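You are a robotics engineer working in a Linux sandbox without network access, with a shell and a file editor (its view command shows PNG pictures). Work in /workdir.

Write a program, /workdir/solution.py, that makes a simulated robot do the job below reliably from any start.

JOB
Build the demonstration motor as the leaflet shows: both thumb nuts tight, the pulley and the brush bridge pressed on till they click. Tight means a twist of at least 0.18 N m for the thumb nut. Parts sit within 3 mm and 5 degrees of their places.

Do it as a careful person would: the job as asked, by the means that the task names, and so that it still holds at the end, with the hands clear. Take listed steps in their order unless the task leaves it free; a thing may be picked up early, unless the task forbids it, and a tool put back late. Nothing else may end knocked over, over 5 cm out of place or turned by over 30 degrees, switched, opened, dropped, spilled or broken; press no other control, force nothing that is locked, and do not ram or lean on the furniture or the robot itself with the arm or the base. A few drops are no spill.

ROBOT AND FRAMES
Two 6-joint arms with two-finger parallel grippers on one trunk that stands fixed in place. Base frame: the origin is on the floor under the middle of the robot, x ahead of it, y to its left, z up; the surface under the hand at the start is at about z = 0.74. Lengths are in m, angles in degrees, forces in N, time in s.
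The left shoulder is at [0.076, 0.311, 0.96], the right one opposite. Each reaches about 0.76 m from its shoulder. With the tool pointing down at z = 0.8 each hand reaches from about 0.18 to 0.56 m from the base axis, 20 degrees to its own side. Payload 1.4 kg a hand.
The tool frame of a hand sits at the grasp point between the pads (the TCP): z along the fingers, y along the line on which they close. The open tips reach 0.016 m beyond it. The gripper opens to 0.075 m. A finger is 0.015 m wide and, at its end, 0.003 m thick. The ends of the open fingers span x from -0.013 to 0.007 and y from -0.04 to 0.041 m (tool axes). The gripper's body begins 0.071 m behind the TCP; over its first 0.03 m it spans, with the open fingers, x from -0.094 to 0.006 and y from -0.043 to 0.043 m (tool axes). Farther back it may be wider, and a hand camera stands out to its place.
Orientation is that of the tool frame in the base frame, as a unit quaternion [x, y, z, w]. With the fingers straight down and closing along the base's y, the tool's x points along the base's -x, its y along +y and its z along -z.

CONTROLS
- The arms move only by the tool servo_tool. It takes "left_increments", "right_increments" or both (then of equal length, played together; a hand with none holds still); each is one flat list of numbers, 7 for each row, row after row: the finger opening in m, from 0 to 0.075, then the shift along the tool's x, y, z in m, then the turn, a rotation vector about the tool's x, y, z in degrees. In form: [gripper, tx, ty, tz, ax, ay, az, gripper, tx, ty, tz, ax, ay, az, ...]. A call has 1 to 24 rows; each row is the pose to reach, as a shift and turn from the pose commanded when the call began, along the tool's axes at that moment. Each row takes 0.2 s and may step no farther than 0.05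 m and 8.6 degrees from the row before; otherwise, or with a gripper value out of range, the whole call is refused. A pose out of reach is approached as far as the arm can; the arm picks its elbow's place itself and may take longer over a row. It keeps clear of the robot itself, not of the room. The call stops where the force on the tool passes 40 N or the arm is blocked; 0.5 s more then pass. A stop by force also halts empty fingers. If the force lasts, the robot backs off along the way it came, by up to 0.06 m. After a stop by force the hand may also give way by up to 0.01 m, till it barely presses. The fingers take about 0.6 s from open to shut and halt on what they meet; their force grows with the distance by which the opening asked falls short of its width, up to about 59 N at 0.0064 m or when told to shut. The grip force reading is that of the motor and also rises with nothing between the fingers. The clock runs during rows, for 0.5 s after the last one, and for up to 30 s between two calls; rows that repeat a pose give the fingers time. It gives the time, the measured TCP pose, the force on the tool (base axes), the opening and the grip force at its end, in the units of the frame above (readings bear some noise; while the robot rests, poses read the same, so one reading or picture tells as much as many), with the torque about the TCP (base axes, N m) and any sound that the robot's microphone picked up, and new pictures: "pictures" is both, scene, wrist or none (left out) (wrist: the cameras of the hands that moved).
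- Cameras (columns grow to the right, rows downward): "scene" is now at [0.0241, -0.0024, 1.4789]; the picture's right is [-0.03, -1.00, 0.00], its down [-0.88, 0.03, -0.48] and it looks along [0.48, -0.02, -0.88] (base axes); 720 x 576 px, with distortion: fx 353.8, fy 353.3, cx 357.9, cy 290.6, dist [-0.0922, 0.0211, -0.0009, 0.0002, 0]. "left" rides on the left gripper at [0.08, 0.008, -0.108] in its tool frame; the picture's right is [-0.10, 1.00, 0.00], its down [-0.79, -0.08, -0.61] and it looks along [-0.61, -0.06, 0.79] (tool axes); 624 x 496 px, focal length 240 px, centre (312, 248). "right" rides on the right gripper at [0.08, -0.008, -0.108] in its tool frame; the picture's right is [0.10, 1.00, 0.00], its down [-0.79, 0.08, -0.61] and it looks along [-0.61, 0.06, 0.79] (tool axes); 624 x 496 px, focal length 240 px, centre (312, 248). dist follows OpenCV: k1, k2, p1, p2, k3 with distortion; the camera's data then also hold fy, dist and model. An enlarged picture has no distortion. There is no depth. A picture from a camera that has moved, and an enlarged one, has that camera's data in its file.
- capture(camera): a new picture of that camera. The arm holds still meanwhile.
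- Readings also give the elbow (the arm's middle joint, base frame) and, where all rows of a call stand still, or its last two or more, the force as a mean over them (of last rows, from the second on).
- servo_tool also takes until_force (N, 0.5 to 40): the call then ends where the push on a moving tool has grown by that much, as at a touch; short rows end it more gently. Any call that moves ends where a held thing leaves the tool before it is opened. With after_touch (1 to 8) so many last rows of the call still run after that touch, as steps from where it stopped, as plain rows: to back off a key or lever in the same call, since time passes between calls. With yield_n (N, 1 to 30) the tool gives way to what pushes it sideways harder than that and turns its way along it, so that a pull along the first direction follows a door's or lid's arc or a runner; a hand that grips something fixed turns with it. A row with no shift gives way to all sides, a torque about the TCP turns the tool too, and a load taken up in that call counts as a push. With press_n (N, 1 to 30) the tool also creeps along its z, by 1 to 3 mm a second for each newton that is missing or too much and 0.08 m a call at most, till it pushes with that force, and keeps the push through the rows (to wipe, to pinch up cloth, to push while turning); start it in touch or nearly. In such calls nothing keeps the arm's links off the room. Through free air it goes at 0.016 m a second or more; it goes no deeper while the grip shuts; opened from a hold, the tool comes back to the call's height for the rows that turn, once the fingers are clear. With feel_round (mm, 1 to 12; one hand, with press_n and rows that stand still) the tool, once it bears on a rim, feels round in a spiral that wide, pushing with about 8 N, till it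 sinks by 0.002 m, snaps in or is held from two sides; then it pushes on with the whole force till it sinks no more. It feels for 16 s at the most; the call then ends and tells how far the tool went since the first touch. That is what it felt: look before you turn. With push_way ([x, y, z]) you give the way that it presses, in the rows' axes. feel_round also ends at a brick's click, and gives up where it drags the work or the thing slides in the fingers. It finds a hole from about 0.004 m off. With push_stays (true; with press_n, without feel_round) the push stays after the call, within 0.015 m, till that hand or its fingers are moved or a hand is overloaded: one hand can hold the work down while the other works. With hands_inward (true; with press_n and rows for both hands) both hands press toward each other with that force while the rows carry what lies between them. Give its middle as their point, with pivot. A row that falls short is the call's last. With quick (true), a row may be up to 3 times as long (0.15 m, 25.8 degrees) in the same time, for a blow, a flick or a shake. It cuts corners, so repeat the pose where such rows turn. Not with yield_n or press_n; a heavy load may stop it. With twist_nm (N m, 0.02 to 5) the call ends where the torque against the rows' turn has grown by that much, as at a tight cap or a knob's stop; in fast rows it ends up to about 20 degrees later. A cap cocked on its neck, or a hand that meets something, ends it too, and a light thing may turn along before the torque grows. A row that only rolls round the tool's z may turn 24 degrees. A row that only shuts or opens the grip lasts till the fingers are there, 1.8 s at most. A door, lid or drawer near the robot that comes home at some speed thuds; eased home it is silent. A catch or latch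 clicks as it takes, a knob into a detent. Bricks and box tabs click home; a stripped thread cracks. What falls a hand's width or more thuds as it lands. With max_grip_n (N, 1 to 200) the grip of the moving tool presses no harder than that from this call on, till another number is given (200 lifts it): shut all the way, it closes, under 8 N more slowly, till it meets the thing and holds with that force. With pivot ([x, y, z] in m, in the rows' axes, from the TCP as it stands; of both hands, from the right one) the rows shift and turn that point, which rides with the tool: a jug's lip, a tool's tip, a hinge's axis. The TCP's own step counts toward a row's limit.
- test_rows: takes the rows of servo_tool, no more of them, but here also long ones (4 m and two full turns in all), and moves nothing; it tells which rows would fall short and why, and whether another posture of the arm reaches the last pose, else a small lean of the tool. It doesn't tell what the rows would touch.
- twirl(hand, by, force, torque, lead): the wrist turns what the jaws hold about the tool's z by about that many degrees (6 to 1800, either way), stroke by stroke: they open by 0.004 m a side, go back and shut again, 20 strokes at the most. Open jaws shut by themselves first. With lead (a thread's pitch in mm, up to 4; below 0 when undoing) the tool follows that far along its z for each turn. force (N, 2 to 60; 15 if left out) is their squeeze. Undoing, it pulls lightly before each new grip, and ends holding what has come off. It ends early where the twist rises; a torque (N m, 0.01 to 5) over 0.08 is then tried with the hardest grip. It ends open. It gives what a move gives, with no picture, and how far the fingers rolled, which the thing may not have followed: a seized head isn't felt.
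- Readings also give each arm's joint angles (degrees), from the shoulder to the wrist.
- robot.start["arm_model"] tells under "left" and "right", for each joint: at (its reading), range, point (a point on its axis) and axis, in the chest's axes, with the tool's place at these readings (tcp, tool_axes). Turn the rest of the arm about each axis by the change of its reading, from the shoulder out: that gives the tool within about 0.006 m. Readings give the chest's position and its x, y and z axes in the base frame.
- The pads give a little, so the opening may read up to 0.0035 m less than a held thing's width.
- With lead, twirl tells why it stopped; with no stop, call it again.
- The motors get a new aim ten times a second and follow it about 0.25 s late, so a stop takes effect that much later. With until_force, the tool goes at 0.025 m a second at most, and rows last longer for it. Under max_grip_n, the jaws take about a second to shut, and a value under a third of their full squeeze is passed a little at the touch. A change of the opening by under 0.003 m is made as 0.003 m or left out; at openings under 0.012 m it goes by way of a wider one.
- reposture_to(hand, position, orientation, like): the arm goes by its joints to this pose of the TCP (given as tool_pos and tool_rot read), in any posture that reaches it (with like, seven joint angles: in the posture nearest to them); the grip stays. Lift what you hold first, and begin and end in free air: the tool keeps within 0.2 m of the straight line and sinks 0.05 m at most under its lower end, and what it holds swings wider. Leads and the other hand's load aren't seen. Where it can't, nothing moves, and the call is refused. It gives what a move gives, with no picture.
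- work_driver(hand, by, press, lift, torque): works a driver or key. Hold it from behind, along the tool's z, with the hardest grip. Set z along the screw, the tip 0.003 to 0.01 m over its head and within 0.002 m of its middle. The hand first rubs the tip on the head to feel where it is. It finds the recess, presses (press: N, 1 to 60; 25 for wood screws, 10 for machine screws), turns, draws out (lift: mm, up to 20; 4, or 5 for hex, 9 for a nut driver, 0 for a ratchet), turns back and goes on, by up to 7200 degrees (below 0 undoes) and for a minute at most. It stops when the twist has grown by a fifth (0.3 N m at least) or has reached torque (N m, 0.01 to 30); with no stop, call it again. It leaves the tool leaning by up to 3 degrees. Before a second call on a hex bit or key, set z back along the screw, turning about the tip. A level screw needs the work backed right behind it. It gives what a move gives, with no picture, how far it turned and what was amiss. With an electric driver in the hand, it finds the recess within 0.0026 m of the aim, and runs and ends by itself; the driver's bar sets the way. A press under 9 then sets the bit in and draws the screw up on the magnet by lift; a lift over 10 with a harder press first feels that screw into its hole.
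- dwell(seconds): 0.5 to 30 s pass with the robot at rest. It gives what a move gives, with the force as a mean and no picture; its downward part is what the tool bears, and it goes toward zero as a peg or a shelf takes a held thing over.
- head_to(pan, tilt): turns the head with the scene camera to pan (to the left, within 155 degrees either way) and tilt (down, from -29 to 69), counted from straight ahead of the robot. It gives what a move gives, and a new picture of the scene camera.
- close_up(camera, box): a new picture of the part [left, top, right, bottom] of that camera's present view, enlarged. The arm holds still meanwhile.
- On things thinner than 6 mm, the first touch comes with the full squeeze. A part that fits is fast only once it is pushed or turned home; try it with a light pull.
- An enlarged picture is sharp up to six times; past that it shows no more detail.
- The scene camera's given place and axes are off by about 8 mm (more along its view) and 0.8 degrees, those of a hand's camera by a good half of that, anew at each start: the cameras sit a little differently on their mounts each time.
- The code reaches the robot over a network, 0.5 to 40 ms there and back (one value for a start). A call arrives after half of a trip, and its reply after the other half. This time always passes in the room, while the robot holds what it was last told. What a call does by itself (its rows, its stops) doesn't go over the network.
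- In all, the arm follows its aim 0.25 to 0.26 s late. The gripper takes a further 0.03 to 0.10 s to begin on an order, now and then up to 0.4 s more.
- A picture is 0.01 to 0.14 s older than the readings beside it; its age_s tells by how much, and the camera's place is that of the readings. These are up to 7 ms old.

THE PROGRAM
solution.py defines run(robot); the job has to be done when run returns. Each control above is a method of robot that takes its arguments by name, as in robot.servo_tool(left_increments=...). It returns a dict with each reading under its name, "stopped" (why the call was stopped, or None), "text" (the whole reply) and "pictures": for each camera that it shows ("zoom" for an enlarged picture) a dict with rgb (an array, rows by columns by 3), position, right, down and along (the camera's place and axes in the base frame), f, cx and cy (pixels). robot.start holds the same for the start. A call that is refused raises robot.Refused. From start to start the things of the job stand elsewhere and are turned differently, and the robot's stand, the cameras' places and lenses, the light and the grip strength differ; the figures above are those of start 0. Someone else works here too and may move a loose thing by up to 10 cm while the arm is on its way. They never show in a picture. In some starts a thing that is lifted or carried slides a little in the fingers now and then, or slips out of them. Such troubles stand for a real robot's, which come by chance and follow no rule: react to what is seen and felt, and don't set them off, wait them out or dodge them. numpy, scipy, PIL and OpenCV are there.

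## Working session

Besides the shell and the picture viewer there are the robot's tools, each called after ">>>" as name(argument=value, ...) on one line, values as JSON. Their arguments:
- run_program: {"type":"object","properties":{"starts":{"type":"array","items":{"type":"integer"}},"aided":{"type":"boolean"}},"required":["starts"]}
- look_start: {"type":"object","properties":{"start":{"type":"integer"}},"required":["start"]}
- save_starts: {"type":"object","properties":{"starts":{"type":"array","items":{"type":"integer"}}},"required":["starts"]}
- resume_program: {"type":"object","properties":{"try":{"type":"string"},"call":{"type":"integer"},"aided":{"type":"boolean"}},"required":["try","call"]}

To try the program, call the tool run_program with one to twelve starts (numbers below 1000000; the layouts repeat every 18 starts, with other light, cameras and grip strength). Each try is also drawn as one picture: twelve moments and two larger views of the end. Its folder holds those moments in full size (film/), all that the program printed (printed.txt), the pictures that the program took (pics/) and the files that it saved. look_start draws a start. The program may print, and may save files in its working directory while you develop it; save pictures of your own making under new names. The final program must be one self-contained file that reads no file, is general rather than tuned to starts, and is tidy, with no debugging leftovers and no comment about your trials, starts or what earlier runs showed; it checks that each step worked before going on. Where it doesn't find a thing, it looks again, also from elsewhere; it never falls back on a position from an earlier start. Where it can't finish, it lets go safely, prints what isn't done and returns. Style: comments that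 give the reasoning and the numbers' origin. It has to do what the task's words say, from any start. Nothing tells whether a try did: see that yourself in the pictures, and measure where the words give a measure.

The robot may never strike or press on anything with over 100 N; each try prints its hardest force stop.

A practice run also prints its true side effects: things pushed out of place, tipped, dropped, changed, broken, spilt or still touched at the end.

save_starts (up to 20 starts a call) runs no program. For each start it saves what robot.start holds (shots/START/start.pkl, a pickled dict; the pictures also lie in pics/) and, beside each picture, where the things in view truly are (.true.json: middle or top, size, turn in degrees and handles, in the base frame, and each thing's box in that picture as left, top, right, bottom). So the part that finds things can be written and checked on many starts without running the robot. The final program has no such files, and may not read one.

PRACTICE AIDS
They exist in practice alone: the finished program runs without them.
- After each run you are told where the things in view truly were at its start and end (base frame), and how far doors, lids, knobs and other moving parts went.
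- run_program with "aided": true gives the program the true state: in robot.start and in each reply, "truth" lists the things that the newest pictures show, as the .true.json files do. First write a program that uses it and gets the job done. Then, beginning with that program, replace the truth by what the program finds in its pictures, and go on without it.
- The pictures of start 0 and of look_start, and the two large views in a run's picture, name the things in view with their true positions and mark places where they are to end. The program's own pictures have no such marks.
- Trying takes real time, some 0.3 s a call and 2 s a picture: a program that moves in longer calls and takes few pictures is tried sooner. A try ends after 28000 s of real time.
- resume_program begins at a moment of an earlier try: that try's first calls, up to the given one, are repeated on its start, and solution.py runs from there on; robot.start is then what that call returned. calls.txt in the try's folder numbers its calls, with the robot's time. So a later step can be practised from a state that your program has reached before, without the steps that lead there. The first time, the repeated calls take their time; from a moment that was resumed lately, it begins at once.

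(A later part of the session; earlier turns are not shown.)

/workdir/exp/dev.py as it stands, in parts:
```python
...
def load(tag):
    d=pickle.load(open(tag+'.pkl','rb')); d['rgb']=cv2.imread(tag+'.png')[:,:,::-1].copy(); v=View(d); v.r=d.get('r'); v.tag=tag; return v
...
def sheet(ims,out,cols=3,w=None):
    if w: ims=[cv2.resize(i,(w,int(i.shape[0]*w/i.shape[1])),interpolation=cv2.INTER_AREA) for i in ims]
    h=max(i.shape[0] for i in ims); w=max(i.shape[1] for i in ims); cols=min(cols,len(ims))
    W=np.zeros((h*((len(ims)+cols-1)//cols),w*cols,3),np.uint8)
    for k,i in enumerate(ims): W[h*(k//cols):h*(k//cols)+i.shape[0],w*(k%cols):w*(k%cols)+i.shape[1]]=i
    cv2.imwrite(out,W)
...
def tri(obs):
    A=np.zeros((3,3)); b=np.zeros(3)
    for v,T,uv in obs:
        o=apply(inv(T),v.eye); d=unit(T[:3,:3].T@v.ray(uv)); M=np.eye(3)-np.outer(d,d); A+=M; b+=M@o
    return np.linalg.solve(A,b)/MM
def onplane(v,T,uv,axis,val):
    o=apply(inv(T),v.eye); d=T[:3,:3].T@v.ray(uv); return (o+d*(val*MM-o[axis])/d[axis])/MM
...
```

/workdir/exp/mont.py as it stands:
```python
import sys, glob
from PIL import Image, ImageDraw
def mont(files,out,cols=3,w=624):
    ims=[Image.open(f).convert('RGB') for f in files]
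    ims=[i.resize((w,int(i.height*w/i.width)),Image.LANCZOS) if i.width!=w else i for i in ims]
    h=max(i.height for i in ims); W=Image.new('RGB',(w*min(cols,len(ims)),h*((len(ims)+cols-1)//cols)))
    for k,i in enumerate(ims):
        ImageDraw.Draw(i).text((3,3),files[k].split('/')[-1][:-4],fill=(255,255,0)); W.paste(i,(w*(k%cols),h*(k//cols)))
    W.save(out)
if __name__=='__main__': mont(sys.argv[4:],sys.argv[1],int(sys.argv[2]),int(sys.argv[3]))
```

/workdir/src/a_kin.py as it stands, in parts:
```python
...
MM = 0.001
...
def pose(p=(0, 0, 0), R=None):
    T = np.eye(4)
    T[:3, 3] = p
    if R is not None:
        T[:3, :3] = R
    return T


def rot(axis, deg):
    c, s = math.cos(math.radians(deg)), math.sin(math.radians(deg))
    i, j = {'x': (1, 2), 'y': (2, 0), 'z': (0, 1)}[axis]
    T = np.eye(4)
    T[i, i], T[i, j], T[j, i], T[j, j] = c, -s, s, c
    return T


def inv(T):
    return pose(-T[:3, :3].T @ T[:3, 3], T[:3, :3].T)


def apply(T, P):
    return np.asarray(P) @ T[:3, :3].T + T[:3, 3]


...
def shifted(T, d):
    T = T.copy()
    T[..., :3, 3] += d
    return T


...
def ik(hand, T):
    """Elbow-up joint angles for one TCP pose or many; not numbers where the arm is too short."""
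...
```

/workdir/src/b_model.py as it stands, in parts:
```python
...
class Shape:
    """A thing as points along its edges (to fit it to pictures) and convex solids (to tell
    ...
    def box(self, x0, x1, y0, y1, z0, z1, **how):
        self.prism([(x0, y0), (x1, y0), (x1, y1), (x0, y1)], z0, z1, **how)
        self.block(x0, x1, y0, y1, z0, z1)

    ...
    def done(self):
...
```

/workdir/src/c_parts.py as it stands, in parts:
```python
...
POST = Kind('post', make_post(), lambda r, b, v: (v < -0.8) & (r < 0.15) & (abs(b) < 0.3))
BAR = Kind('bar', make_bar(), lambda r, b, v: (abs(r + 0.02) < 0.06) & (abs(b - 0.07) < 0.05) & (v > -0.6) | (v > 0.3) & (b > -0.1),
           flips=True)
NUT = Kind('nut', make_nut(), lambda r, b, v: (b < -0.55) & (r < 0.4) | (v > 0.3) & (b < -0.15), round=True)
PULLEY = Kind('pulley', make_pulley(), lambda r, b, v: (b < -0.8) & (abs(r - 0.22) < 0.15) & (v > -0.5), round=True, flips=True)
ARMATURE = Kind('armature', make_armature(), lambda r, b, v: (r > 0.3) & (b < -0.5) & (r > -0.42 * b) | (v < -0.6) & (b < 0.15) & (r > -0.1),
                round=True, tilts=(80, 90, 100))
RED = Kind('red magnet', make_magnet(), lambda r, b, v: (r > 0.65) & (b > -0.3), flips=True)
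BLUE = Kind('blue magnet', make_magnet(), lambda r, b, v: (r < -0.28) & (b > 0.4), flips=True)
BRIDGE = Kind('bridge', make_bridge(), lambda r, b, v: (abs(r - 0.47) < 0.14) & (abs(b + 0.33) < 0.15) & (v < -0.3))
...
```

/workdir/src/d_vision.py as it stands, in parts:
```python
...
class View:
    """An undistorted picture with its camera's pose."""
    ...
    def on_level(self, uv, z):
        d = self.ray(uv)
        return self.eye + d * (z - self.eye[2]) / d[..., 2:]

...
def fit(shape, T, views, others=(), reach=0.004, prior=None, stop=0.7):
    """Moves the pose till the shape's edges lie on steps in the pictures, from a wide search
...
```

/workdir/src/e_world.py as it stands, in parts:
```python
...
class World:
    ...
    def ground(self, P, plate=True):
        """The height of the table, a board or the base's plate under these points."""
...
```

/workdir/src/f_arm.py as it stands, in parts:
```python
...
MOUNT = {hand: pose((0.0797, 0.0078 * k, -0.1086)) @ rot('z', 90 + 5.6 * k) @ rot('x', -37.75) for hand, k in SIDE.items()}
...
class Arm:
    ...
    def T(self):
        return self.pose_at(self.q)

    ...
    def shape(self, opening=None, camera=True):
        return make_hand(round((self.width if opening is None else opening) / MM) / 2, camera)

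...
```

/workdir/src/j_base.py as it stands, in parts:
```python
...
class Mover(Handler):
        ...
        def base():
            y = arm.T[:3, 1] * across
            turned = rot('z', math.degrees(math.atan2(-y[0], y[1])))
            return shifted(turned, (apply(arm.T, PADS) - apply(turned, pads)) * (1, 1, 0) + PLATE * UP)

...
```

View /tmp/m.png

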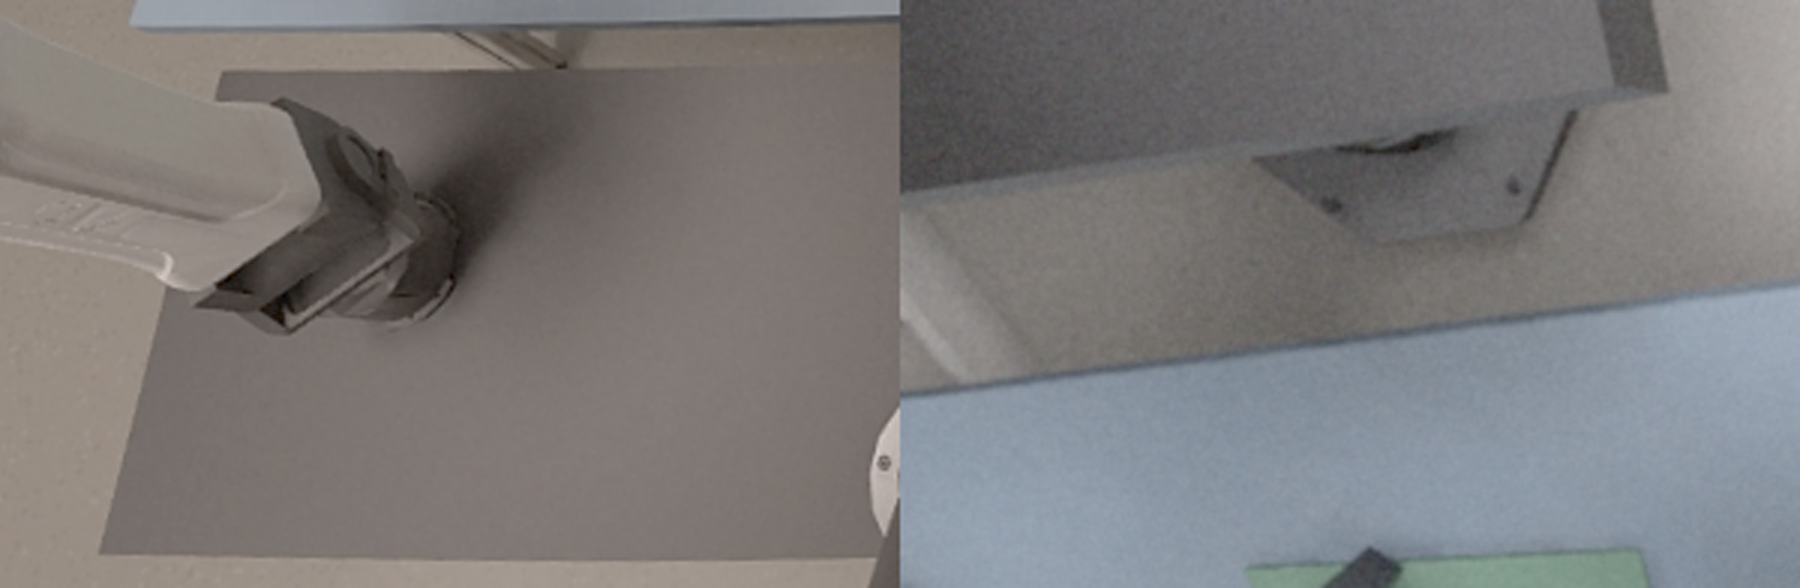

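```bash
cd /workdir; cat > /tmp/a.py <<'E'
exec(open('/workdir/exp/dev.py').read())
s=pickle.load(open('/workdir/shots/0/start.pkl','rb'))
P=s['pictures']; sc=P['scene']; K=np.array([[sc['f'],0,sc['cx']],[0,sc.get('fy',sc['f']),sc['cy']],[0,0,1]])
def und(uv): return cv2.undistortPoints(np.array([[uv]],float),K,np.array(sc['dist']),P=K)[0,0]
S=View(sc); L=View(P['left'])
c=tri([(S,np.eye(4),und((114,403.7))),(L,np.eye(4),(238,28.3))]); print(c)
print(onplane(L,np.eye(4),(256,30.7),0,c[0]), onplane(L,np.eye(4),(256,30.7),1,c[1]))
for z in (870,880,890,900): print(z,S.on_level(und((114,403.7)),z*MM),S.on_level(und((73.5,564)),z*MM),S.on_level(und((340,402)),z*MM))
for k in (13,):
  v=load('/workdir/runs/015_start13/n088_held'); print(v.T)
d=pickle.load(open('/workdir/runs/015_start13/cp_6.pkl','rb')); print(d['table'], d['base'])
for n in ('015_start5/n060_sight','015_start5/n086_sight','015_start12/n002_sight'):
  v=load('/workdir/runs/'+n); T=v.T@inv(MOUNT['left']); print(n,T[:3,3],ik('left',T),v.r['things'][0][:3,3])
E
python3 /tmp/a.py; grep -n 'cal ' runs/015_start{5,12}/log.txt | sed 's/  */ /g' | cut -c1-220
```

```text
[153.2555 431.7951 848.7447]
[153.2555 432.7852 783.408 ] [152.6379 431.7951 776.7483]
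870 [0.1453 0.4184 0.87  ] [-0.0894  0.4204  0.87  ] [0.1428 0.0229 0.87  ]
880 [0.1434 0.4115 0.88  ] [-0.0875  0.4135  0.88  ] [0.1409 0.0225 0.88  ]
890 [0.1414 0.4046 0.89  ] [-0.0856  0.4066  0.89  ] [0.1389 0.0221 0.89  ]
900 [0.1394 0.3977 0.9   ] [-0.0838  0.3996  0.9   ] [0.137  0.0217 0.9   ]
[[ 0.0985 -0.7866 -0.6096  0.0875]
 [ 0.9951  0.0748  0.0642 -0.0093]
 [-0.0048 -0.6129  0.7901 -0.111 ]
 [ 0.      0.      0.      1.    ]]
[[ 1.      0.     -0.8194]
 [ 0.0075 -1.     -0.6492]
 [-0.4091  0.9125 -0.4615]
 [-0.0058  1.     -0.5954]
 [-1.     -0.0071  0.1719]
 [-0.9926 -0.1211  0.1024]] [[-0.9986  0.052   0.      0.3367]
 [-0.052  -0.9986  0.      0.0134]
 [ 0.      0.      1.      0.758 ]
 [ 0.      0.      0.      1.    ]]
015_start5/n060_sight [0.2521 0.3835 0.814 ] [ 40.7047  -4.9896 152.9597  22.4692  97.5027 -67.5601] [0.2555 0.3852 0.7427]
015_start5/n086_sight [0.5368 0.4561 0.8064] [ 25.8329      nan      nan      nan 127.6736  98.8787] [0.5102 0.4386 0.7432]
015_start12/n002_sight [0.6547 0.3309 0.8115] [  4.8085  67.963   39.7218  43.716  101.9786  21.0021] [0.632  0.3122 0.7521]
runs/015_start5/log.txt:4:cal left [-36. 20. 97. 48. 90. -15.] 0.89 0.90 [ 0.5 -0.8 0.3 2.8 -0.3 1.5 4.6 2.2 -1.1 2.4 -1.7 -1.9 -0.1 -0.1 -0.3] 0.8
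runs/015_start5/log.txt:6:cal left [-18. 45. 62. 78. 119. 52.] 0.90 0.89 [ 0.2 -2. 0.7 4.3 -0.2 1.3 6.7 -3.3 0.6 2.2 -2.6 -1.8 -0.4 -0. -0.2] 1.1
runs/015_start5/log.txt:8:cal left [-16. 11. 117. 36. 122. 106.] 0.88 0.89 [ 0.2 -1.5 1.9 2.7 -0.5 1.3 3.4 -2.8 2.3 2.7 -2.9 -1.8 -0.6 -0.2 -0.3] 1.6
runs/015_start5/log.txt:10:cal left [-62. 8. 128. 25. 62. 111.] 0.84 0.89 [ 0.7 -1.6 1.7 3.2 -0.2 1.8 2.3 -2. 0.9 2.9 -2.7 -1.6 -0.7 -0.3 -0.3] 3.1
runs/015_start5/log.txt:14:cal right [46. 33. 77. 55. 93. -3.] 0.91 0.91 [-0.4 -1. -0.2 -2.6 -0.7 2.5 6.3 -1.1 1.1 2.8 1. -1.8 0.1 0.1 0. ] 0.4
runs/015_start5/log.txt:16:cal right [ 66. 20. 114. 24. 118. -99.] 0.88 0.91 [-0.7 -1.4 -0.2 -2.2 -1.2 2.3 5.9 -0.6 -0. 3.4 0.8 -1.7 -0. -0.1 -0.2] 1.0
runs/015_start5/log.txt:20:cal right [22. 55. 51. 80. 60. 80.] 0.91 0.92 [-0.8 -1.7 -0.1 -2.1 -1.3 2. 5. -0.6 0.1 3.5 0.8 -1.7 -0. -0.2 -0.2] 1.0
runs/015_start5/log.txt:22:cal right [ 21. 13. 127. 13. 60. 99.] 0.93 0.92 [-0.8 -1.6 0.1 -2.3 -1.3 2. 5. -0.6 0.3 3.7 0.8 -1.7 -0. -0.2 -0.2] 1.1
runs/015_start5/log.txt:24:CHECKPOINT cal call 46 sim 74 wall 118 cpu 17
runs/015_start12/log.txt:4:cal left [-31. 45. 58. 62. 91. -10.] 0.89 0.89 [ 0.6 -0.9 0.1 2.1 0.7 -1. -1.1 0.7 1.3 -0.1 -1.4 0.6 0.2 -0. 0. ] 0.1
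runs/015_start12/log.txt:6:cal left [ -16. 23. 110. 20. 113. -111.] 0.87 0.89 [ 0.3 -1.4 0.6 2. 1.2 -1. -0.1 0.1 0.3 -1. -1.2 0.6 0.2 0.4 0.2] 0.9
runs/015_start12/log.txt:9:cal left [-15. 33. 85. 46. 122. 107.] 0.89 0.87 [ 0.2 -1.3 0.6 2.2 1.2 -1. 0.1 -0.5 1.5 -0.8 -1.7 0.7 0. 0.3 0.1] 1.4
runs/015_start12/log.txt:11:cal left [-46. 24. 111. 18. 72. 108.] 0.86 0.87 [ 0.6 -1.7 0.9 2.4 1.4 -0.8 -1.1 -1.2 0.5 -0.6 -1.6 0.7 0. 0.2 0.1] 2.0
runs/015_start12/log.txt:15:cal right [ 35. 52. 45. 68. 90. -14.] 0.89 0.91 [ 0.4 -0.9 0.1 0.4 1.1 -1.5 2.3 -4. 0.7 3.1 1.4 4.1 0. 0.1 -0.3] 0.4
runs/015_start12/log.txt:17:cal right [ 21. 40. 81. 42. 56. -111.] 0.89 0.90 [-0.5 -1. 0.4 0.5 0.4 -2.6 -3.2 -0.8 2. 4. 0.9 4.2 -0.2 -0.4 -0.5] 0.8
runs/015_start12/log.txt:20:cal right [ 51. 35. 84. 44. 121. 102.] 0.84 0.89 [-0.8 -1.9 1. 1.1 0.2 -2.9 -3.7 0.5 0.4 3.9 0.9 4.3 -0.2 -0.3 -0.5] 1.4
runs/015_start12/log.txt:22:cal right [ 13. 34. 91. 37. 57. 102.] 0.90 0.89 [-0.7 -1.7 0.9 0.9 0.1 -2.8 -3.4 0.2 1. 3.8 0.9 4.2 -0.2 -0.3 -0.6] 1.7
runs/015_start12/log.txt:24:CHECKPOINT cal call 46 sim 75 wall 117 cpu 12
```

```bash
cd /workdir; cat > /tmp/a.py <<'E'
exec(open('/workdir/exp/dev.py').read())
np.set_printoptions(precision=1)
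K={k.name:k for k in (POST,BAR,NUT,PULLEY,ARMATURE,RED,BLUE,BRIDGE)}
for run in (0,4,5,9,12,13):
  S=pickle.load(open(f'/workdir/runs/015_start{run}/cp_cal.pkl','rb')); w=World(); w.base.T=None
  for h,T in S['boards']: b=Shape(10); b.box(-h[0]/MM,h[0]/MM,-h[1]/MM,h[1]/MM,0,6); w.boards.append((b.done(),T))
  for f in sorted(glob.glob(f'/workdir/runs/015_start{run}/*_sight.pkl'))[:(3 if run==12 else 30)]:
    v=load(f[:-4]); kind=K[v.r['name']]; T=v.r['things'][0]; v.white=v.r['white']
    if T is None: continue
    hand='left' if T[1,3]>0 else 'right'; H=v.T@inv(MOUNT[hand]); ray=apply(T,kind.middle)-v.eye
    best=max((fit(kind.shape,shifted(T@S2,ray*s),[v],[],0.003,(shifted(T@S2,ray*s),(.01,.01,.01,10,10,10))) for s in (-.05,0,.05,.1) for S2 in [np.eye(4)]+([pose(kind.middle)@rot('x',a)@pose(-kind.middle) for a in (90,-90)] if kind is POST else [])),key=lambda f:f.support)
    P=apply(best.T,kind.shape.P); dz=(P[:,2]-w.ground(P)).min()
    print(run,f[-14:-10],'%-11s'%kind.name,'%.2f'%best.support,'dz %5.1f'%(dz/MM),'reach %.2f'%np.hypot(T[0,3]-.06,abs(T[1,3])-.3),'tilt %.1f'%np.degrees(np.arccos(np.abs(best.T[2,:3]).max())),ik(hand,H).round())
E
python3 /tmp/a.py | sed 's/  */ /g'
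```

```text
0 n002 post 0.92 dz -2.9 reach 0.27 tilt 0.4 [ -9. 13. 123. 43. 90. -49.]
0 n012 post 0.94 dz -4.2 reach 0.48 tilt 0.2 [-15. 48. 67. 50. 97. 23.]
0 n020 armature 0.87 dz 5.5 reach 0.26 tilt 5.8 [ -5. -9. 149. 24. 103. 84.]
0 n028 bar 0.92 dz -2.7 reach 0.40 tilt 0.5 [-18. 43. 83. 54. 91. 34.]
0 n029 bar 0.91 dz -2.6 reach 0.40 tilt 0.4 [-18. 43. 83. 54. 91. 33.]
0 n037 bar 0.95 dz -5.1 reach 0.51 tilt 0.6 [ -4. 56. 58. 53. 100. 34.]
0 n045 nut 0.82 dz -3.9 reach 0.39 tilt 1.1 [ 9. 41. 86. 51. 90. -21.]
0 n055 nut 0.85 dz 1.6 reach 0.33 tilt 1.5 [-28. 25. 114. 42. 88. 88.]
0 n065 pulley 0.89 dz -1.3 reach 0.51 tilt 0.5 [ 21. 46. 86. 27. 132. 60.]
0 n068 pulley 0.88 dz 0.3 reach 0.36 tilt 4.6 [-25. 33. 99. 47. 90. -55.]
0 n080 red magnet 0.94 dz -1.4 reach 0.35 tilt 0.2 [ 12. 15. 115. 34. 86. -19.]
0 n088 blue magnet 0.99 dz -1.5 reach 0.33 tilt 0.7 [ -7. 16. 113. 46. 105. 75.]
0 n102 bridge 0.86 dz -3.5 reach 0.46 tilt 9.1 [-20. 54. 64. 51. 60. -54.]
0 n105 bridge 0.91 dz 0.0 reach 0.38 tilt 0.9 [ -9. 45. 91. 54. 118. -67.]
0 n108 bridge 0.87 dz -2.3 reach 0.38 tilt 0.6 [-33. 22. 105. 40. 82. -32.]
0 n115 bridge 0.86 dz -2.1 reach 0.38 tilt 0.3 [-34. 24. 100. 47. 76. -63.]
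0 n129 bridge 0.87 dz -2.5 reach 0.38 tilt 0.5 [-33. 23. 104. 40. 82. -31.]
4 n002 post 0.93 dz -2.1 reach 0.43 tilt 0.4 [-21. 38. 84. 54. 104. 75.]
4 n012 post 0.94 dz -1.3 reach 0.35 tilt 0.2 [-27. 34. 93. 53. 90. 14.]
4 n022 armature 0.84 dz 4.8 reach 0.26 tilt 20.2 [ 2. 7. 133. 40. 89. -100.]
4 n030 bar 0.92 dz -3.3 reach 0.39 tilt 1.9 [ 8. 33. 102. 45. 90. -101.]
4 n040 bar 0.97 dz -2.1 reach 0.49 tilt 10.7 [ 11. 53. 66. 47. 97. -20.]
4 n050 nut 0.85 dz -0.9 reach 0.27 tilt 1.7 [-29. 20. 123. 36. 89. -27.]
4 n060 nut 0.48 dz -5.6 reach 0.22 tilt 7.4 [-24. -8. 153. -6. 87. -24.]
5 n002 post 0.93 dz -5.0 reach 0.42 tilt 1.0 [ 7. 39. 83. 57. 90. -85.]
5 n010 post 0.93 dz -1.5 reach 0.25 tilt 0.2 [ -6. 12. 127. 41. 90. 58.]
5 n020 armature 0.85 dz 5.5 reach 0.26 tilt 2.2 [ 8. 7. 132. 41. 90. 91.]
5 n034 bar 0.91 dz -3.7 reach 0.33 tilt 0.7 [ 18. 31. 103. 43. 92. 8.]
5 n060 bar 0.88 dz -1.8 reach 0.21 tilt 9.9 [ 41. -5. 153. 22. 98. -68.]
5 n061 bar 0.54 dz -0.3 reach 0.22 tilt 19.2 [ 38. -8. 154. 25. 93. -68.]
5 n062 bar 0.88 dz -1.0 reach 0.22 tilt 1.6 [ 52. 10. 135. 34. 91. -40.]
5 n076 nut 0.84 dz -1.9 reach 0.22 tilt 1.5 [ -6. 7. 137. 33. 88. -37.]
5 n086 nut 0.84 dz -3.1 reach 0.47 tilt 40.0 [ 26. nan nan nan 128. 99.]
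5 n087 nut 0.84 dz -5.0 reach 0.47 tilt 41.2 [ 27. 73. 31. 88. 130. 93.]
5 n088 nut 0.78 dz -6.2 reach 0.47 tilt 44.6 [ 27. 77. 24. 92. 130. 94.]
5 n089 nut 0.75 dz -5.0 reach 0.47 tilt 41.7 [ 27. 76. 26. 91. 130. 94.]
5 n090 nut 0.71 dz -5.8 reach 0.47 tilt 34.2 [ 27. 74. 29. 89. 130. 93.]
5 n091 nut 0.72 dz -5.3 reach 0.47 tilt 34.6 [ 27. 74. 28. 89. 130. 93.]
5 n092 nut 0.73 dz -6.3 reach 0.47 tilt 35.3 [ 27. 74. 30. 88. 130. 93.]
9 n002 post 0.94 dz -1.2 reach 0.32 tilt 0.3 [ -2. 16. 120. 44. 91. 96.]
9 n003 post 0.93 dz -1.3 reach 0.32 tilt 0.3 [ -2. 15. 120. 44. 91. 96.]
9 n029 post 0.97 dz -1.7 reach 0.47 tilt 0.3 [-20. 46. 72. 48. 82. -28.]
9 n037 armature 0.83 dz 5.6 reach 0.29 tilt 3.7 [ -0. 15. 125. 40. 89. -87.]
9 n045 bar 0.39 dz -3.0 reach 0.42 tilt 50.5 [-26. 41. 87. 50. 92. 55.]
9 n046 bar 0.92 dz -1.7 reach 0.47 tilt 0.1 [-17. 55. 62. 62. 90. 64.]
9 n054 bar 0.96 dz -1.9 reach 0.49 tilt 0.7 [ 2. 50. 70. 48. 100. 39.]
9 n062 nut 0.83 dz -1.7 reach 0.38 tilt 1.9 [ 9. 37. 93. 48. 88. -51.]
9 n072 nut 0.83 dz -1.6 reach 0.42 tilt 1.4 [ 2. 49. 72. 57. 89. -22.]
9 n082 blue magnet 0.89 dz -3.6 reach 0.48 tilt 2.6 [-35. 50. 87. 35. 46. 100.]
12 n002 post 0.93 dz -9.6 reach 0.57 tilt 1.1 [ 5. 68. 40. 44. 102. 21.]
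12 n003 post 0.68 dz -8.3 reach 0.57 tilt 1.9 [ 5. 69. 39. 45. 102. 21.]
12 n004 post 0.85 dz -9.4 reach 0.57 tilt 1.3 [ 5. 69. 38. 45. 102. 21.]
13 n002 post 0.91 dz -3.8 reach 0.45 tilt 0.2 [ -6. 47. 74. 59. 90. -85.]
13 n012 post 0.94 dz -1.6 reach 0.25 tilt 0.4 [ -8. 15. 122. 43. 90. -19.]
13 n028 armature 0.81 dz 5.7 reach 0.27 tilt 17.9 [ 4. 9. 129. 42. 89. -89.]
13 n036 bar 0.90 dz -3.0 reach 0.47 tilt 13.5 [-24. 39. 92. 26. 86. 17.]
13 n039 bar 0.93 dz -2.7 reach 0.38 tilt 0.7 [-14. 41. 88. 51. 90. -14.]
13 n049 bar 0.85 dz -0.6 reach 0.21 tilt 25.1 [-32. 15. 156. 16. 52. 64.]
13 n050 bar 0.91 dz -0.3 reach 0.21 tilt 23.8 [ 38. 24. 129. 43. 109. -40.]
13 n063 nut 0.86 dz -2.8 reach 0.37 tilt 1.8 [-28. 35. 99. 46. 91. 57.]
13 n075 nut 0.87 dz -1.4 reach 0.31 tilt 1.7 [-25. 31. 106. 46. 91. -17.]
13 n086 pulley 0.64 dz 2.7 reach 0.37 tilt 25.3 [-31. 32. 102. 48. 79. 77.]
```

```bash
cd /workdir; ./lg 015_start5 'n034_sight' 64 | cut -c1-90; for s in 0 4 5 9 13; do echo -n "start $s: "; ./lg 015_start$s . 2000 | awk '/^lined/{n=0} /feed/{n++} /home|BACK OFF|press_|nut_/{printf "%s%d ", ($1=="BACK"?"B":""), n}' ; echo; done
```

```text
n034_sight bar 0.90 [ 0.8 2.6 -0.4] [-8.7 -0.9 -3.5]
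pick left bar lean 0 w 51.1/52.0 [-0.3 -0.2 -3.5 -0. 0.1 -0. ]
lift [-0.2 0.7 -1.1] [ 0.15 0.75 0.82 -0.58 0.19 0.2 ]
n035_held bar 0.86 [ 0.6 -0. -1.5 -0. -0. -0.1]
n036_held bar 0.92 [ 0.1 -0. -0.2 0.1 -0.2 0.2]
n037_base 0.82 316 [ 3.1 -3.3 2.9 -0.2 0.1 -0.5]
n038_held bar 0.90 [ 0. 0. -0. 0.1 0.1 0.1]
n039_base 0.86 294 [ 0.9 0.5 1.8 -0.3 0.2 0.2]
lined [ 0.1 0.7 24.6 -0.1 0.2 0.3]
 feed 0 [-0.1 -0.2 19.3 -0.1 -0. -0. ] [-0.5 -0.9 0.7]
 feed 0 [-0.1 -0.5 14.7 -0.1 -0.2 -0.1] [ 0.1 -0.1 0.1]
 feed 0 [ 0.2 0.5 9.5 -0. -0. -0.1] [ 0. 0. -0.2]
 feed 0 [0.6 0.8 5.1 0.1 0.1 0.1] [-0.7 0.7 0.3]
 feed 1 [-0.2 0.1 2.6 0.1 0.1 -0. ] [ 0.3 -0.2 4.9]
 feed 2 [-0.4 -1.1 2.6 -0.1 -0. -0.1] [-0.9 0.6 4.5]
 feed 3 [-0.2 -0.6 2.6 -0. -0. -0.1] [-0.2 0.9 6.1]
n040_held bar 0.90 [ 0.1 0.1 -0.1 -0.2 0.1 -0.1]
n041_base 0.86 267 [ 0.1 -0. 1.8 -0.4 0.1 -0.1]
 feed 4 [-0.2 -0.8 2.8 0.2 0.2 0.1] [-0.1 0.5 6.3]
 feed 5 [ 0.4 0.7 2.8 0.4 0.1 -0. ] [ 0.1 -0.8 5.3]
 feed 6 [-0. -0.3 2.7 0.2 0.2 0.1] [ 0.8 -0.2 6.2]
 feed 7 [ 0.6 0.7 2.6 0.2 0.2 -0.1] [-0.5 0.2 5.7]
 feed 8 [-0.3 0.2 2.7 0.2 0.2 0.1] [0.4 1.2 5.7]
 feed 9 [ 0.7 0.7 2.7 0.2 0.1 -0.2] [ 0.6 -0.3 5.3]
 feed 10 [-0.2 -0.4 2.5 0.1 0.2 0.3] [-0.2 1.6 4.2]
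 feed 11 [ 0.1 -0.2 2.6 0.1 0.1 -0.1] [0.7 0.6 5.7]
 feed 12 [ 0.2 0.3 2.5 0.2 0.2 -0. ] [-0.1 -0.8 4.2]
 feed 13 [-0.5 -0.7 2.9 0.1 0.2 0.2] [ 0. -0.2 5.8]
BACK OFF
n042_held bar 0.91 [-0.1 -0.1 0.2 0.3 -0.3 0.2]
n043_base 0.83 335 [ 1. 1. 2.7 -0.2 0.2 0.1]
n044_held bar 0.90 [ 0. 0. 0. 0. 0.1 -0.1]
n045_base 0.84 284 [ 0. -0.3 2. -0.2 0.1 0. ]
lined [ 0. -0.2 24.5 0.1 0.1 0.1]
 feed 0 [-0.5 0.5 19. 0.2 0.1 -0.2] [ 0.3 -0.2 -0.2]
 feed 0 [ 0. 0.4 14.1 -0.1 -0. 0.2] [-0.1 0.1 0.6]
 feed 0 [-1.3 0.1 10.5 -0. 0.2 -0. ] [-0.1 0.3 3.2]
 feed 1 [ 0. 0.8 9.9 -0. 0.1 0.1] [-0.2 -0.1 4.2]
 feed 0 [-0.1 0.3 3.3 -0. 0.2 -0.3] [ 0.9 0.3 -0.5]
 feed 1 [-0.7 -0.8 2.5 -0. 0.1 -0. ] [ 1.8 -0.4 7.1]
 feed 2 [-0.7 -0.6 2.5 -0. 0.1 -0. ] [0.1 0.5 5.5]
 feed 3 [-0.4 0.1 2.3 0.1 0.1 0.1] [-0.3 1.2 4.9]
n046_held bar 0.91 [ 0.1 0.1 -0.1 -0.3 0.1 -0.1]
n047_base 0.88 268 [-1. -0.4 1.9 -0.4 0.2 -0. ]
 feed 4 [ 0.2 -0.5 2.7 0.5 0.1 -0.2] [0.1 0.9 5.3]
 feed 5 [ 0.7 -0.1 2.5 0.5 0.1 0. ] [-0.2 0.5 5.8]
 feed 6 [ 0.5 -0.3 2.5 0.5 -0. 0.1] [ 0.6 -1.2 3.8]
 feed 7 [-0.6 -0.1 2.6 0.6 0.2 0.1] [0.1 0.2 3.1]
 feed 8 [-0.1 0.4 2.6 0.6 0.1 -0.3] [ 0.8 -0.2 4.4]
 feed 9 [ 0.1 -0.1 2.6 0.6 -0. 0.2] [-0.7 0.8 4.8]
 feed 10 [-0.4 -0.1 2.4 0.7 0.1 0. ] [-0.2 0.3 5.4]
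 feed 11 [ 0.3 0.9 2.5 0.7 0.1 -0.2] [ 0.3 -0.2 5.4]
 feed 12 [0.3 0.3 2.6 0.6 0.1 0. ] [0.2 1.2 5.4]
 feed 13 [ 0.2 -0.2 2.7 0.6 0.1 0.2] [ 0.9 -0.7 6.9]
BACK OFF
n048_held bar 0.92 [-0.1 -0.1 0.1 0.3 -0.2 0.2]
n049_base 0.82 321 [-0.3 0.2 2.1 -0.4 0.2 0.1]
n050_held bar 0.92 [-0. -0. 0.1 0.2 0.1 0.1]
n051_base 0.85 286 [-0.3 -0.5 1.7 -0.4 0.4 -0. ]
lined [ 0. 0.8 24.7 0.2 -0.2 -0.2]
 feed 0 [ 0.3 -0.1 19.6 -0.1 0.1 0.2] [-0.2 -1.1 -0.1]
 feed 0 [-0.3 0.2 13.5 0.1 -0.3 -0.1] [ 0.8 -0.4 -0.2]
 feed 0 [ 0.5 0.5 10.3 -0.1 0.1 0.2] [0. 0.3 1.2]
 feed 0 [-0.4 0.3 5.4 0. 0. -0.1] [0.2 0.2 0.2]
start 0: 16 11 4 7 6 1 1 8 6 B4 5 B3 B14 3 B14 B14 
start 4: 14 15 1 10 11 2 
start 5: 9 17 B14 2 B17 B18 B18 6 B15 5 1 
start 9: B15 B16 B17 9 12 2 4 6 2 1 
start 13: 16 B18 15 3 14 15 1 1 
```

```bash
cd /workdir; python3 exp/mont.py /tmp/m.png 4 420 runs/015_start5/n03[89]*.jpg runs/015_start5/n04[0-5]*.jpg
```

```text
(no output)
```

View /tmp/m.png

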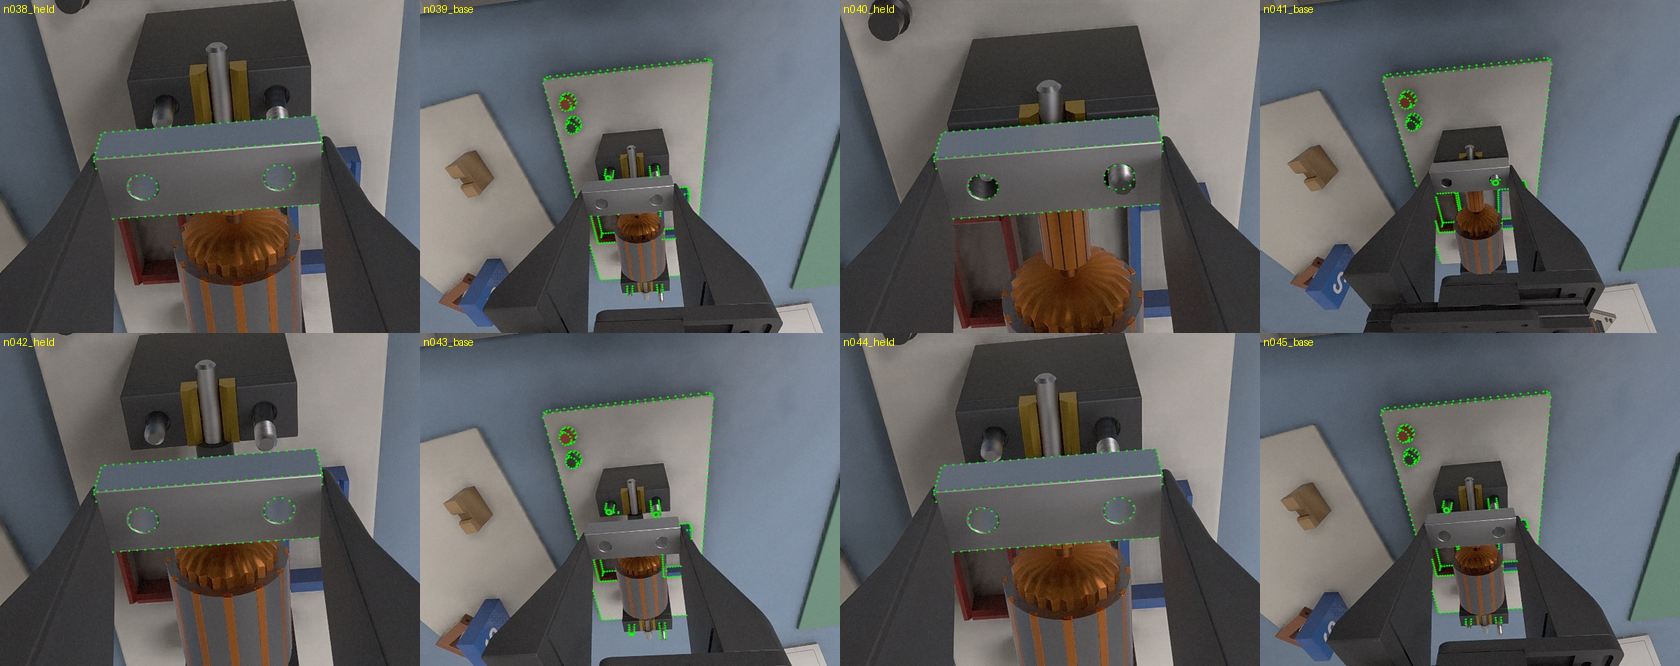

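```bash
cd /workdir; ./lg 015_start9 'n003_sight' 125 | cut -c1-70 | awk '!/feed (5|6|8|9|10|11) /' | head -90; ./lg 015_start5 'n020_sight' 30 | cut -c1-70
```

```text
n003_sight post 0.94 [ 0.3 -0.1 0. ] [ 1.2 1.3 -1.2]
pick left post lean 0 w 51.6/52.0 [ 0.4 0.1 0.2 0.1 -0. -0.1]
lift [ 0.5 0.7 -1.5] [-0.08 0.83 0.33 -0.09 0.32 -0.24]
n004_held post 0.92 [ 1.6 0.1 0.2 -0. 0.1 -0.1]
n005_held post 0.90 [-0. 0. 0.1 -0. -0. 0. ]
n006_base 0.85 331 [ 0.5 -0.9 0.3 -0.2 -0.1 -0.1]
n007_held post 0.90 [ 0. 0. -0. -0. 0. -0.]
n008_base 0.86 302 [ 1.2 0.3 0.1 -0.2 -0.1 0. ]
lined [ 0.3 0.4 78.7 -0.1 0.1 -0.1]
 feed 0 [ 0.2 0.4 71.9 0.2 -0.1 -0.1] [ 1. -0.6 0.2]
 feed 0 [-0.2 -0.7 64.5 0. 0. -0.1] [-0.2 1.7 -0.6]
 feed 1 [-0.3 0.3 62.9 0.1 0.1 0. ] [-0.4 0. 4. ]
 feed 2 [-0. 0.1 63. 0.1 -0.1 -0.1] [-0.4 0.2 3.9]
 feed 3 [-0.5 1.4 62.8 0.3 -0.1 0.1] [-0.8 0.5 4.9]
n009_held post 0.90 [ 0. 0. -0.1 -0. -0. -0. ]
n010_base 0.87 304 [ 1. 2. -0.3 -0.1 -0.3 0.1]
 feed 4 [-0. -0.1 63.6 0.2 0.2 -0.1] [-0.2 -0.6 4.9]
 feed 7 [-0.4 0.5 63.6 0.3 0.2 -0.1] [-0.3 -1.2 4.4]
 feed 12 [-0.6 -0.1 63.4 0.4 0.4 -0.1] [-0.7 1.3 4.1]
 feed 13 [-0.4 0.2 63.3 0.4 0.3 0. ] [0.4 0.5 4.2]
BACK OFF
n011_held post 0.91 [-0.1 -0. 0.1 0. 0. 0. ]
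n012_base 0.83 329 [ 0.4 0.4 0.1 -0.1 -0.1 0.1]
n013_held post 0.90 [ 0.1 0. -0.1 0. -0. 0. ]
n014_base 0.85 301 [ 0.3 1.3 0.1 -0.2 -0.1 0.2]
lined [ 0.1 -0.1 78.3 0. -0. -0.2]
 feed 0 [-0.1 0.4 74.2 0.2 -0.2 0.1] [ 0.5 -1.2 -1.1]
 feed 0 [ 0.3 1. 70.2 0.1 -0.1 0.1] [-0.4 0. -0.3]
 feed 0 [-0.2 0.5 65.2 0.1 -0.1 0.1] [-0.1 0.1 -0.5]
 feed 1 [ 0. 0.9 63. 0.2 -0.2 0.1] [-0.3 0.1 4.4]
 feed 2 [ 0.2 0.5 63. 0.2 -0.2 -0.2] [ 0.7 -0.6 4.1]
 feed 3 [-0.2 0.9 63. 0.1 -0.2 -0.1] [-1.1 -0.8 3.7]
n015_held post 0.89 [ 0. 0. -0.1 0. -0. -0. ]
n016_base 0.87 302 [ 0.5 2.1 -0.2 -0.2 -0.3 0.3]
 feed 4 [-0.3 0.2 63.7 0.2 0.1 0. ] [-0.6 0.2 3.9]
 feed 7 [-0.1 0.1 63.6 0.2 -0.1 0. ] [ 0. -1.6 3.2]
 feed 12 [-0.7 0.5 63.7 0.1 0. -0.3] [ 0.1 -0.6 3.4]
 feed 13 [-0.4 0.2 63.7 0.1 0. 0. ] [ 0.6 -0.6 3.4]
BACK OFF
n017_held post 0.91 [-0.1 -0. 0.2 0. 0. -0. ]
n018_base 0.84 322 [ 0.2 0.9 0.3 -0.3 -0.2 0.2]
n019_held post 0.90 [ 0. 0. -0. 0. -0. 0.]
n020_base 0.85 306 [ 0.6 1.1 -0.1 -0.1 -0. 0.1]
lined [ 0.4 -0.1 78.6 -0.2 -0.1 0.1]
 feed 0 [ 0.3 -0. 74.1 -0.1 -0.1 0.1] [-1.1 -0.2 -1.5]
 feed 0 [ 0.4 0.5 70. -0.1 -0. 0.1] [ 0. 0.4 -0.3]
 feed 0 [ 0.5 0.4 65.5 -0.1 -0.2 0.1] [ 0.3 -0.6 -0.2]
 feed 0 [ 0.6 0.7 63.2 -0.1 -0. 0.1] [-0.9 -1.1 4.1]
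 feed 1 [ 0.7 0.8 63.1 -0.1 -0. 0.1] [-0.5 -0.2 5.3]
 feed 2 [ 0.9 0.7 63.1 0.3 -0.1 0.2] [0. 0.1 4.2]
 feed 3 [ 0.1 1.2 63. 0.2 -0. -0. ] [ 0.4 -1.6 5.1]
n021_held post 0.90 [ 0. 0. -0. -0. -0. -0.]
n022_base 0.86 304 [ 1. 1.9 -0.2 -0.1 -0.3 0.2]
 feed 4 [-0. 0.1 63.4 0.3 0.2 -0.2] [ 0.5 -0.7 4.4]
 feed 7 [-0.8 0.6 63.6 0.6 0.5 0.1] [ 0.4 -1.6 4.1]
 feed 12 [-0.6 0.5 63.5 0.6 0.4 0.3] [-0.3 1.1 3.3]
 feed 13 [-0.2 0.2 63.5 0.7 0.5 -0.1] [ 0.6 -0.2 4.4]
BACK OFF
n023_held post 0.91 [-0. -0. 0. 0.1 -0. 0. ]
n024_base 0.84 328 [ 0.3 1.4 0.3 -0.1 -0.2 0.3]
n025_held post 0.90 [-0. -0. 0. -0. 0. -0.]
n026_base 0.83 305 [ 0. 1.8 0. -0.1 -0.1 0.2]
lined [-0.3 -0.3 75.5 -0.3 -0.1 -0.1]
 feed 0 [ 1. -0.9 70.4 -0.2 -0.1 -0.3] [-0.1 0.5 -0.9]
 feed 0 [ 0. 0.8 65.4 -0. -0.2 0. ] [-0.4 -0.1 0.9]
 feed 0 [ 0.9 0.5 60.9 -0. -0.3 -0.1] [ 0.3 0.1 -0.4]
 feed 0 [ 1.2 0.4 57.1 -0. -0.3 -0.1] [ 0.7 -0.8 0.2]
 feed 0 [ 1.5 0.5 45.7 0.1 -0.4 -0.3] [ 0.1 -1.1 0.8]
 feed 0 [ 1.4 0.8 34.3 0.1 -0.4 -0.1] [ 0.1 -0.4 -0.3]
 feed 0 [ 2.2 0.4 23.6 0.1 -0.4 -0.1] [-0.5 0.1 0.8]
 feed 0 [ 1.9 1.4 12. 0.2 -0.5 0.1] [-0.3 0.1 1. ]
 feed 0 [ 2.1 1. -0.1 0.1 -0.3 0. ] [ 0.6 -1.1 0. ]
 home [ 2.2 1.2 -1.1 0.1 -0.3 0. ] [ 0.2 -1. 3.4]
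n027_base 0.88 544 [ 1.3 1.8 0.4 0.1 -0.2 0.1]
n028_seated post 0.94 [ 0.1 0.4 -0.6 -0. -0.2 -0.2]
CHECKPOINT 0 call 215 sim 310 wall 482 cpu 14
PLAN post at the pulley end 1.3 [('l', -15, 52, (0.1), (0.2))] cpu 0.0
n029_sight post 0.97 [0.4 0.4 0.3] [-0. 4. -1.7]
pick left post lean -15 w 51.6/52.0 [-0.5 -0.5 0.7 0.1 0. -0.1]
lift [ 0.2 0.4 -1.7] [-0.15 1.2 0.09 0.23 0.35 0.2 ]
n030_held post 0.88 [-1.1 0.2 0.6 -0. 0.4 -0. ]
n031_held post 0.89 [ 0.3 0. -0.3 0. -0.6 -0. ]
n032_base 0.88 372 [ 0.9 -0.4 0.1 -0.1 -0.1 -0.1]
n033_held post 0.89 [-0.1 -0. 0.1 -0. 0.1 -0.1]
n034_base 0.88 370 [ 0.7 -0.1 0.2 -0.2 -0.1 -0. ]
lined [-0.7 0.4 75.4 -0.1 0.1 0. ]
 feed 0 [ 0.9 -0.3 72.6 0.1 -0.1 -0.1] [ 0.6 -0.7 0.3]
 feed 0 [ 0.3 1.3 69.5 0.2 -0.1 0.1] [ 0.5 -0.9 -0.8]
 feed 0 [ 0.6 1.2 66.7 0.3 -0.3 0.1] [0.6 0.4 0.2]
 feed 0 [ 0.5 1.4 63.3 0.3 -0.3 0.1] [-0.2 0.3 1.4]
n020_sight armature 0.87 [-0.3 -0. 0.1] [-0.6 0.3 -1.8]
pick right armature lean -90 w 43.5/44.4 [-0.1 0.4 0.5 -0. -0.4 0.3]
lift [-0.2 -0.2 -6. ] [-0.04 0.64 1.15 -0.35 0.33 0.01]
n021_held armature 0.86 [-0.1 -0.1 -0.1 0.4 -0.2 -0.2]
n022_held armature 0.84 [ 0.1 -0. 0.1 -0. -0.3 0. ]
n023_base 0.80 316 [-3.2 1.3 0.4 0.3 0.1 0.6]
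n024_held armature 0.84 [-0.1 0. 0.1 -0.1 -0.1 -0. ]
n025_base 0.81 344 [-0.2 0.6 -0. 0.3 0. -0. ]
lined [-0.5 -0.1 10.8 -0. 0.2 -0.1]
 feed 0 [ 0.2 0.1 6. 0.2 -0.1 0.1] [ 1.4 0.6 -2.9]
 feed 1 [ 0.4 0.4 5.7 0.2 -0.2 0. ] [ 1. 0.9 -0.9]
 feed 2 [-0.2 0. 5.4 0.3 0.2 0. ] [ 1.1 0.1 -2.9]
 feed 3 [-0.3 -0.1 5.3 0.2 0.2 -0.1] [ 1. -0.1 -2.4]
n026_held armature 0.85 [ 0. -0. -0.2 -0.1 0.1 -0. ]
n027_base 0.81 328 [0.3 0.2 0. 0.2 0. 0. ]
 feed 4 [-0.8 -0.1 5.2 0.3 0.3 -0.2] [-1.8 -1.6 -2.6]
 feed 5 [ 0.2 0.3 5.1 0.5 0.1 -0.1] [ 0.8 -0.8 -1.3]
 feed 6 [ 0.3 -0.6 5. 0.4 0.2 -0.1] [ 1.1 1.7 -2.3]
 feed 7 [-0.8 -0.1 4.8 0.4 0.4 0.1] [-1.8 -1.5 -1.7]
 feed 8 [ 0.5 0.1 4.9 0.6 0.2 -0.1] [ 2. 2.1 -1.6]
 feed 9 [-1.1 -0. 4.7 0.4 0.4 0. ] [-2. -1. -3.]
 feed 10 [-0.2 -0.3 4.7 0.4 0.2 0. ] [-0.9 -1.4 -2.4]
 feed 11 [-0.1 -0.1 4.8 0.5 0.1 0.1] [ 2.2 1.4 -1.7]
 feed 12 [ 0.5 -0.1 4.7 0.6 0.1 0.1] [ 1. 0.9 -1.3]
 feed 13 [ 0.1 0.3 4.5 0.6 0.3 -0.1] [-1. -1.3 -1.2]
BACK OFF
n028_held armature 0.84 [ 0.2 -0. -0.1 -0.1 0.5 0. ]
n029_base 0.79 319 [-0. 0.1 0.5 0.3 0.1 -0.1]
n030_held armature 0.86 [-0.1 0. 0.1 -0.1 -0. -0. ]
n031_base 0.79 344 [ 0.3 0.3 -0.1 0.3 0.1 -0.1]
```

```bash
cd /workdir; cat exp/c1.py | head -16; cat exp/ed.py; cat > /tmp/a.py <<'E'
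exec(open('/workdir/exp/dev.py').read())
ims=[]
for n,box in (('015_start0/n072_held',(150,120,480,400)),('015_start13/n087_held',(160,60,490,340)),('015_start0/n046_held',(150,100,480,380)),('015_start0/twirl6_0',(380,70,580,240))):
    im=cv2.imread('/workdir/runs/'+n+'.png')[box[1]:box[3],box[0]:box[2]]; im=(255*(im/255.)**0.6).astype(np.uint8); ims.append(cv2.resize(im,(560,475),interpolation=cv2.INTER_CUBIC))
sheet(ims,'/tmp/m.png',4,440)
E
python3 /tmp/a.py
```

```text
exec(open('/workdir/exp/dev.py').read())
def obs_of(name,runs,kinds=('held','sight')):
    out=[]
    for r in runs:
        for f in sorted(glob.glob(f'runs/{r}/n*.pkl')):
            d=pickle.load(open(f,'rb'))
            if d['r']['name']==name and any(k in f for k in kinds) and d['r']['things'][0] is not None:
                v=load(f[:-4]); T=v.r['things']
                out.append([[v],T[0],[(make_hand(W[name]/2,False),np.eye(4))] if 'held' in f else []])
    return out
W={'post':51.5,'bar':51.3,'armature':43.5,'nut':25,'pulley':33.5,'bridge':51.5,'red magnet':49.5,'blue magnet':49.5}
def post(w=26,t=9,h=54,ch=5.5,sl=3.4,cz=51.5,fl=47.4,br=7.5,r=3.5,bev=0.3):
    s = Shape(2)
    s.prism([(-w, 0), (w, 0), (w, h), (ch, h), (sl, cz), (sl, fl), (-sl, fl), (-sl, cz), (-ch, h), (-w, h)], -t, t, axis=0,bevel=0)
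    s.block(-t, t, -w, w, 0, fl)
    for k in (-1, 1):
def sub(p,old,new):
    p='/workdir/src/'+p; s=open(p).read(); assert old in s,(p,old[:70]); open(p,'w').write(s.replace(old,new))
def between(p,a,b,new):
    p='/workdir/src/'+p; s=open(p).read(); i=s.index(a); j=s.index(b,i) if b else len(s); open(p,'w').write(s[:i]+new+s[j:])
```

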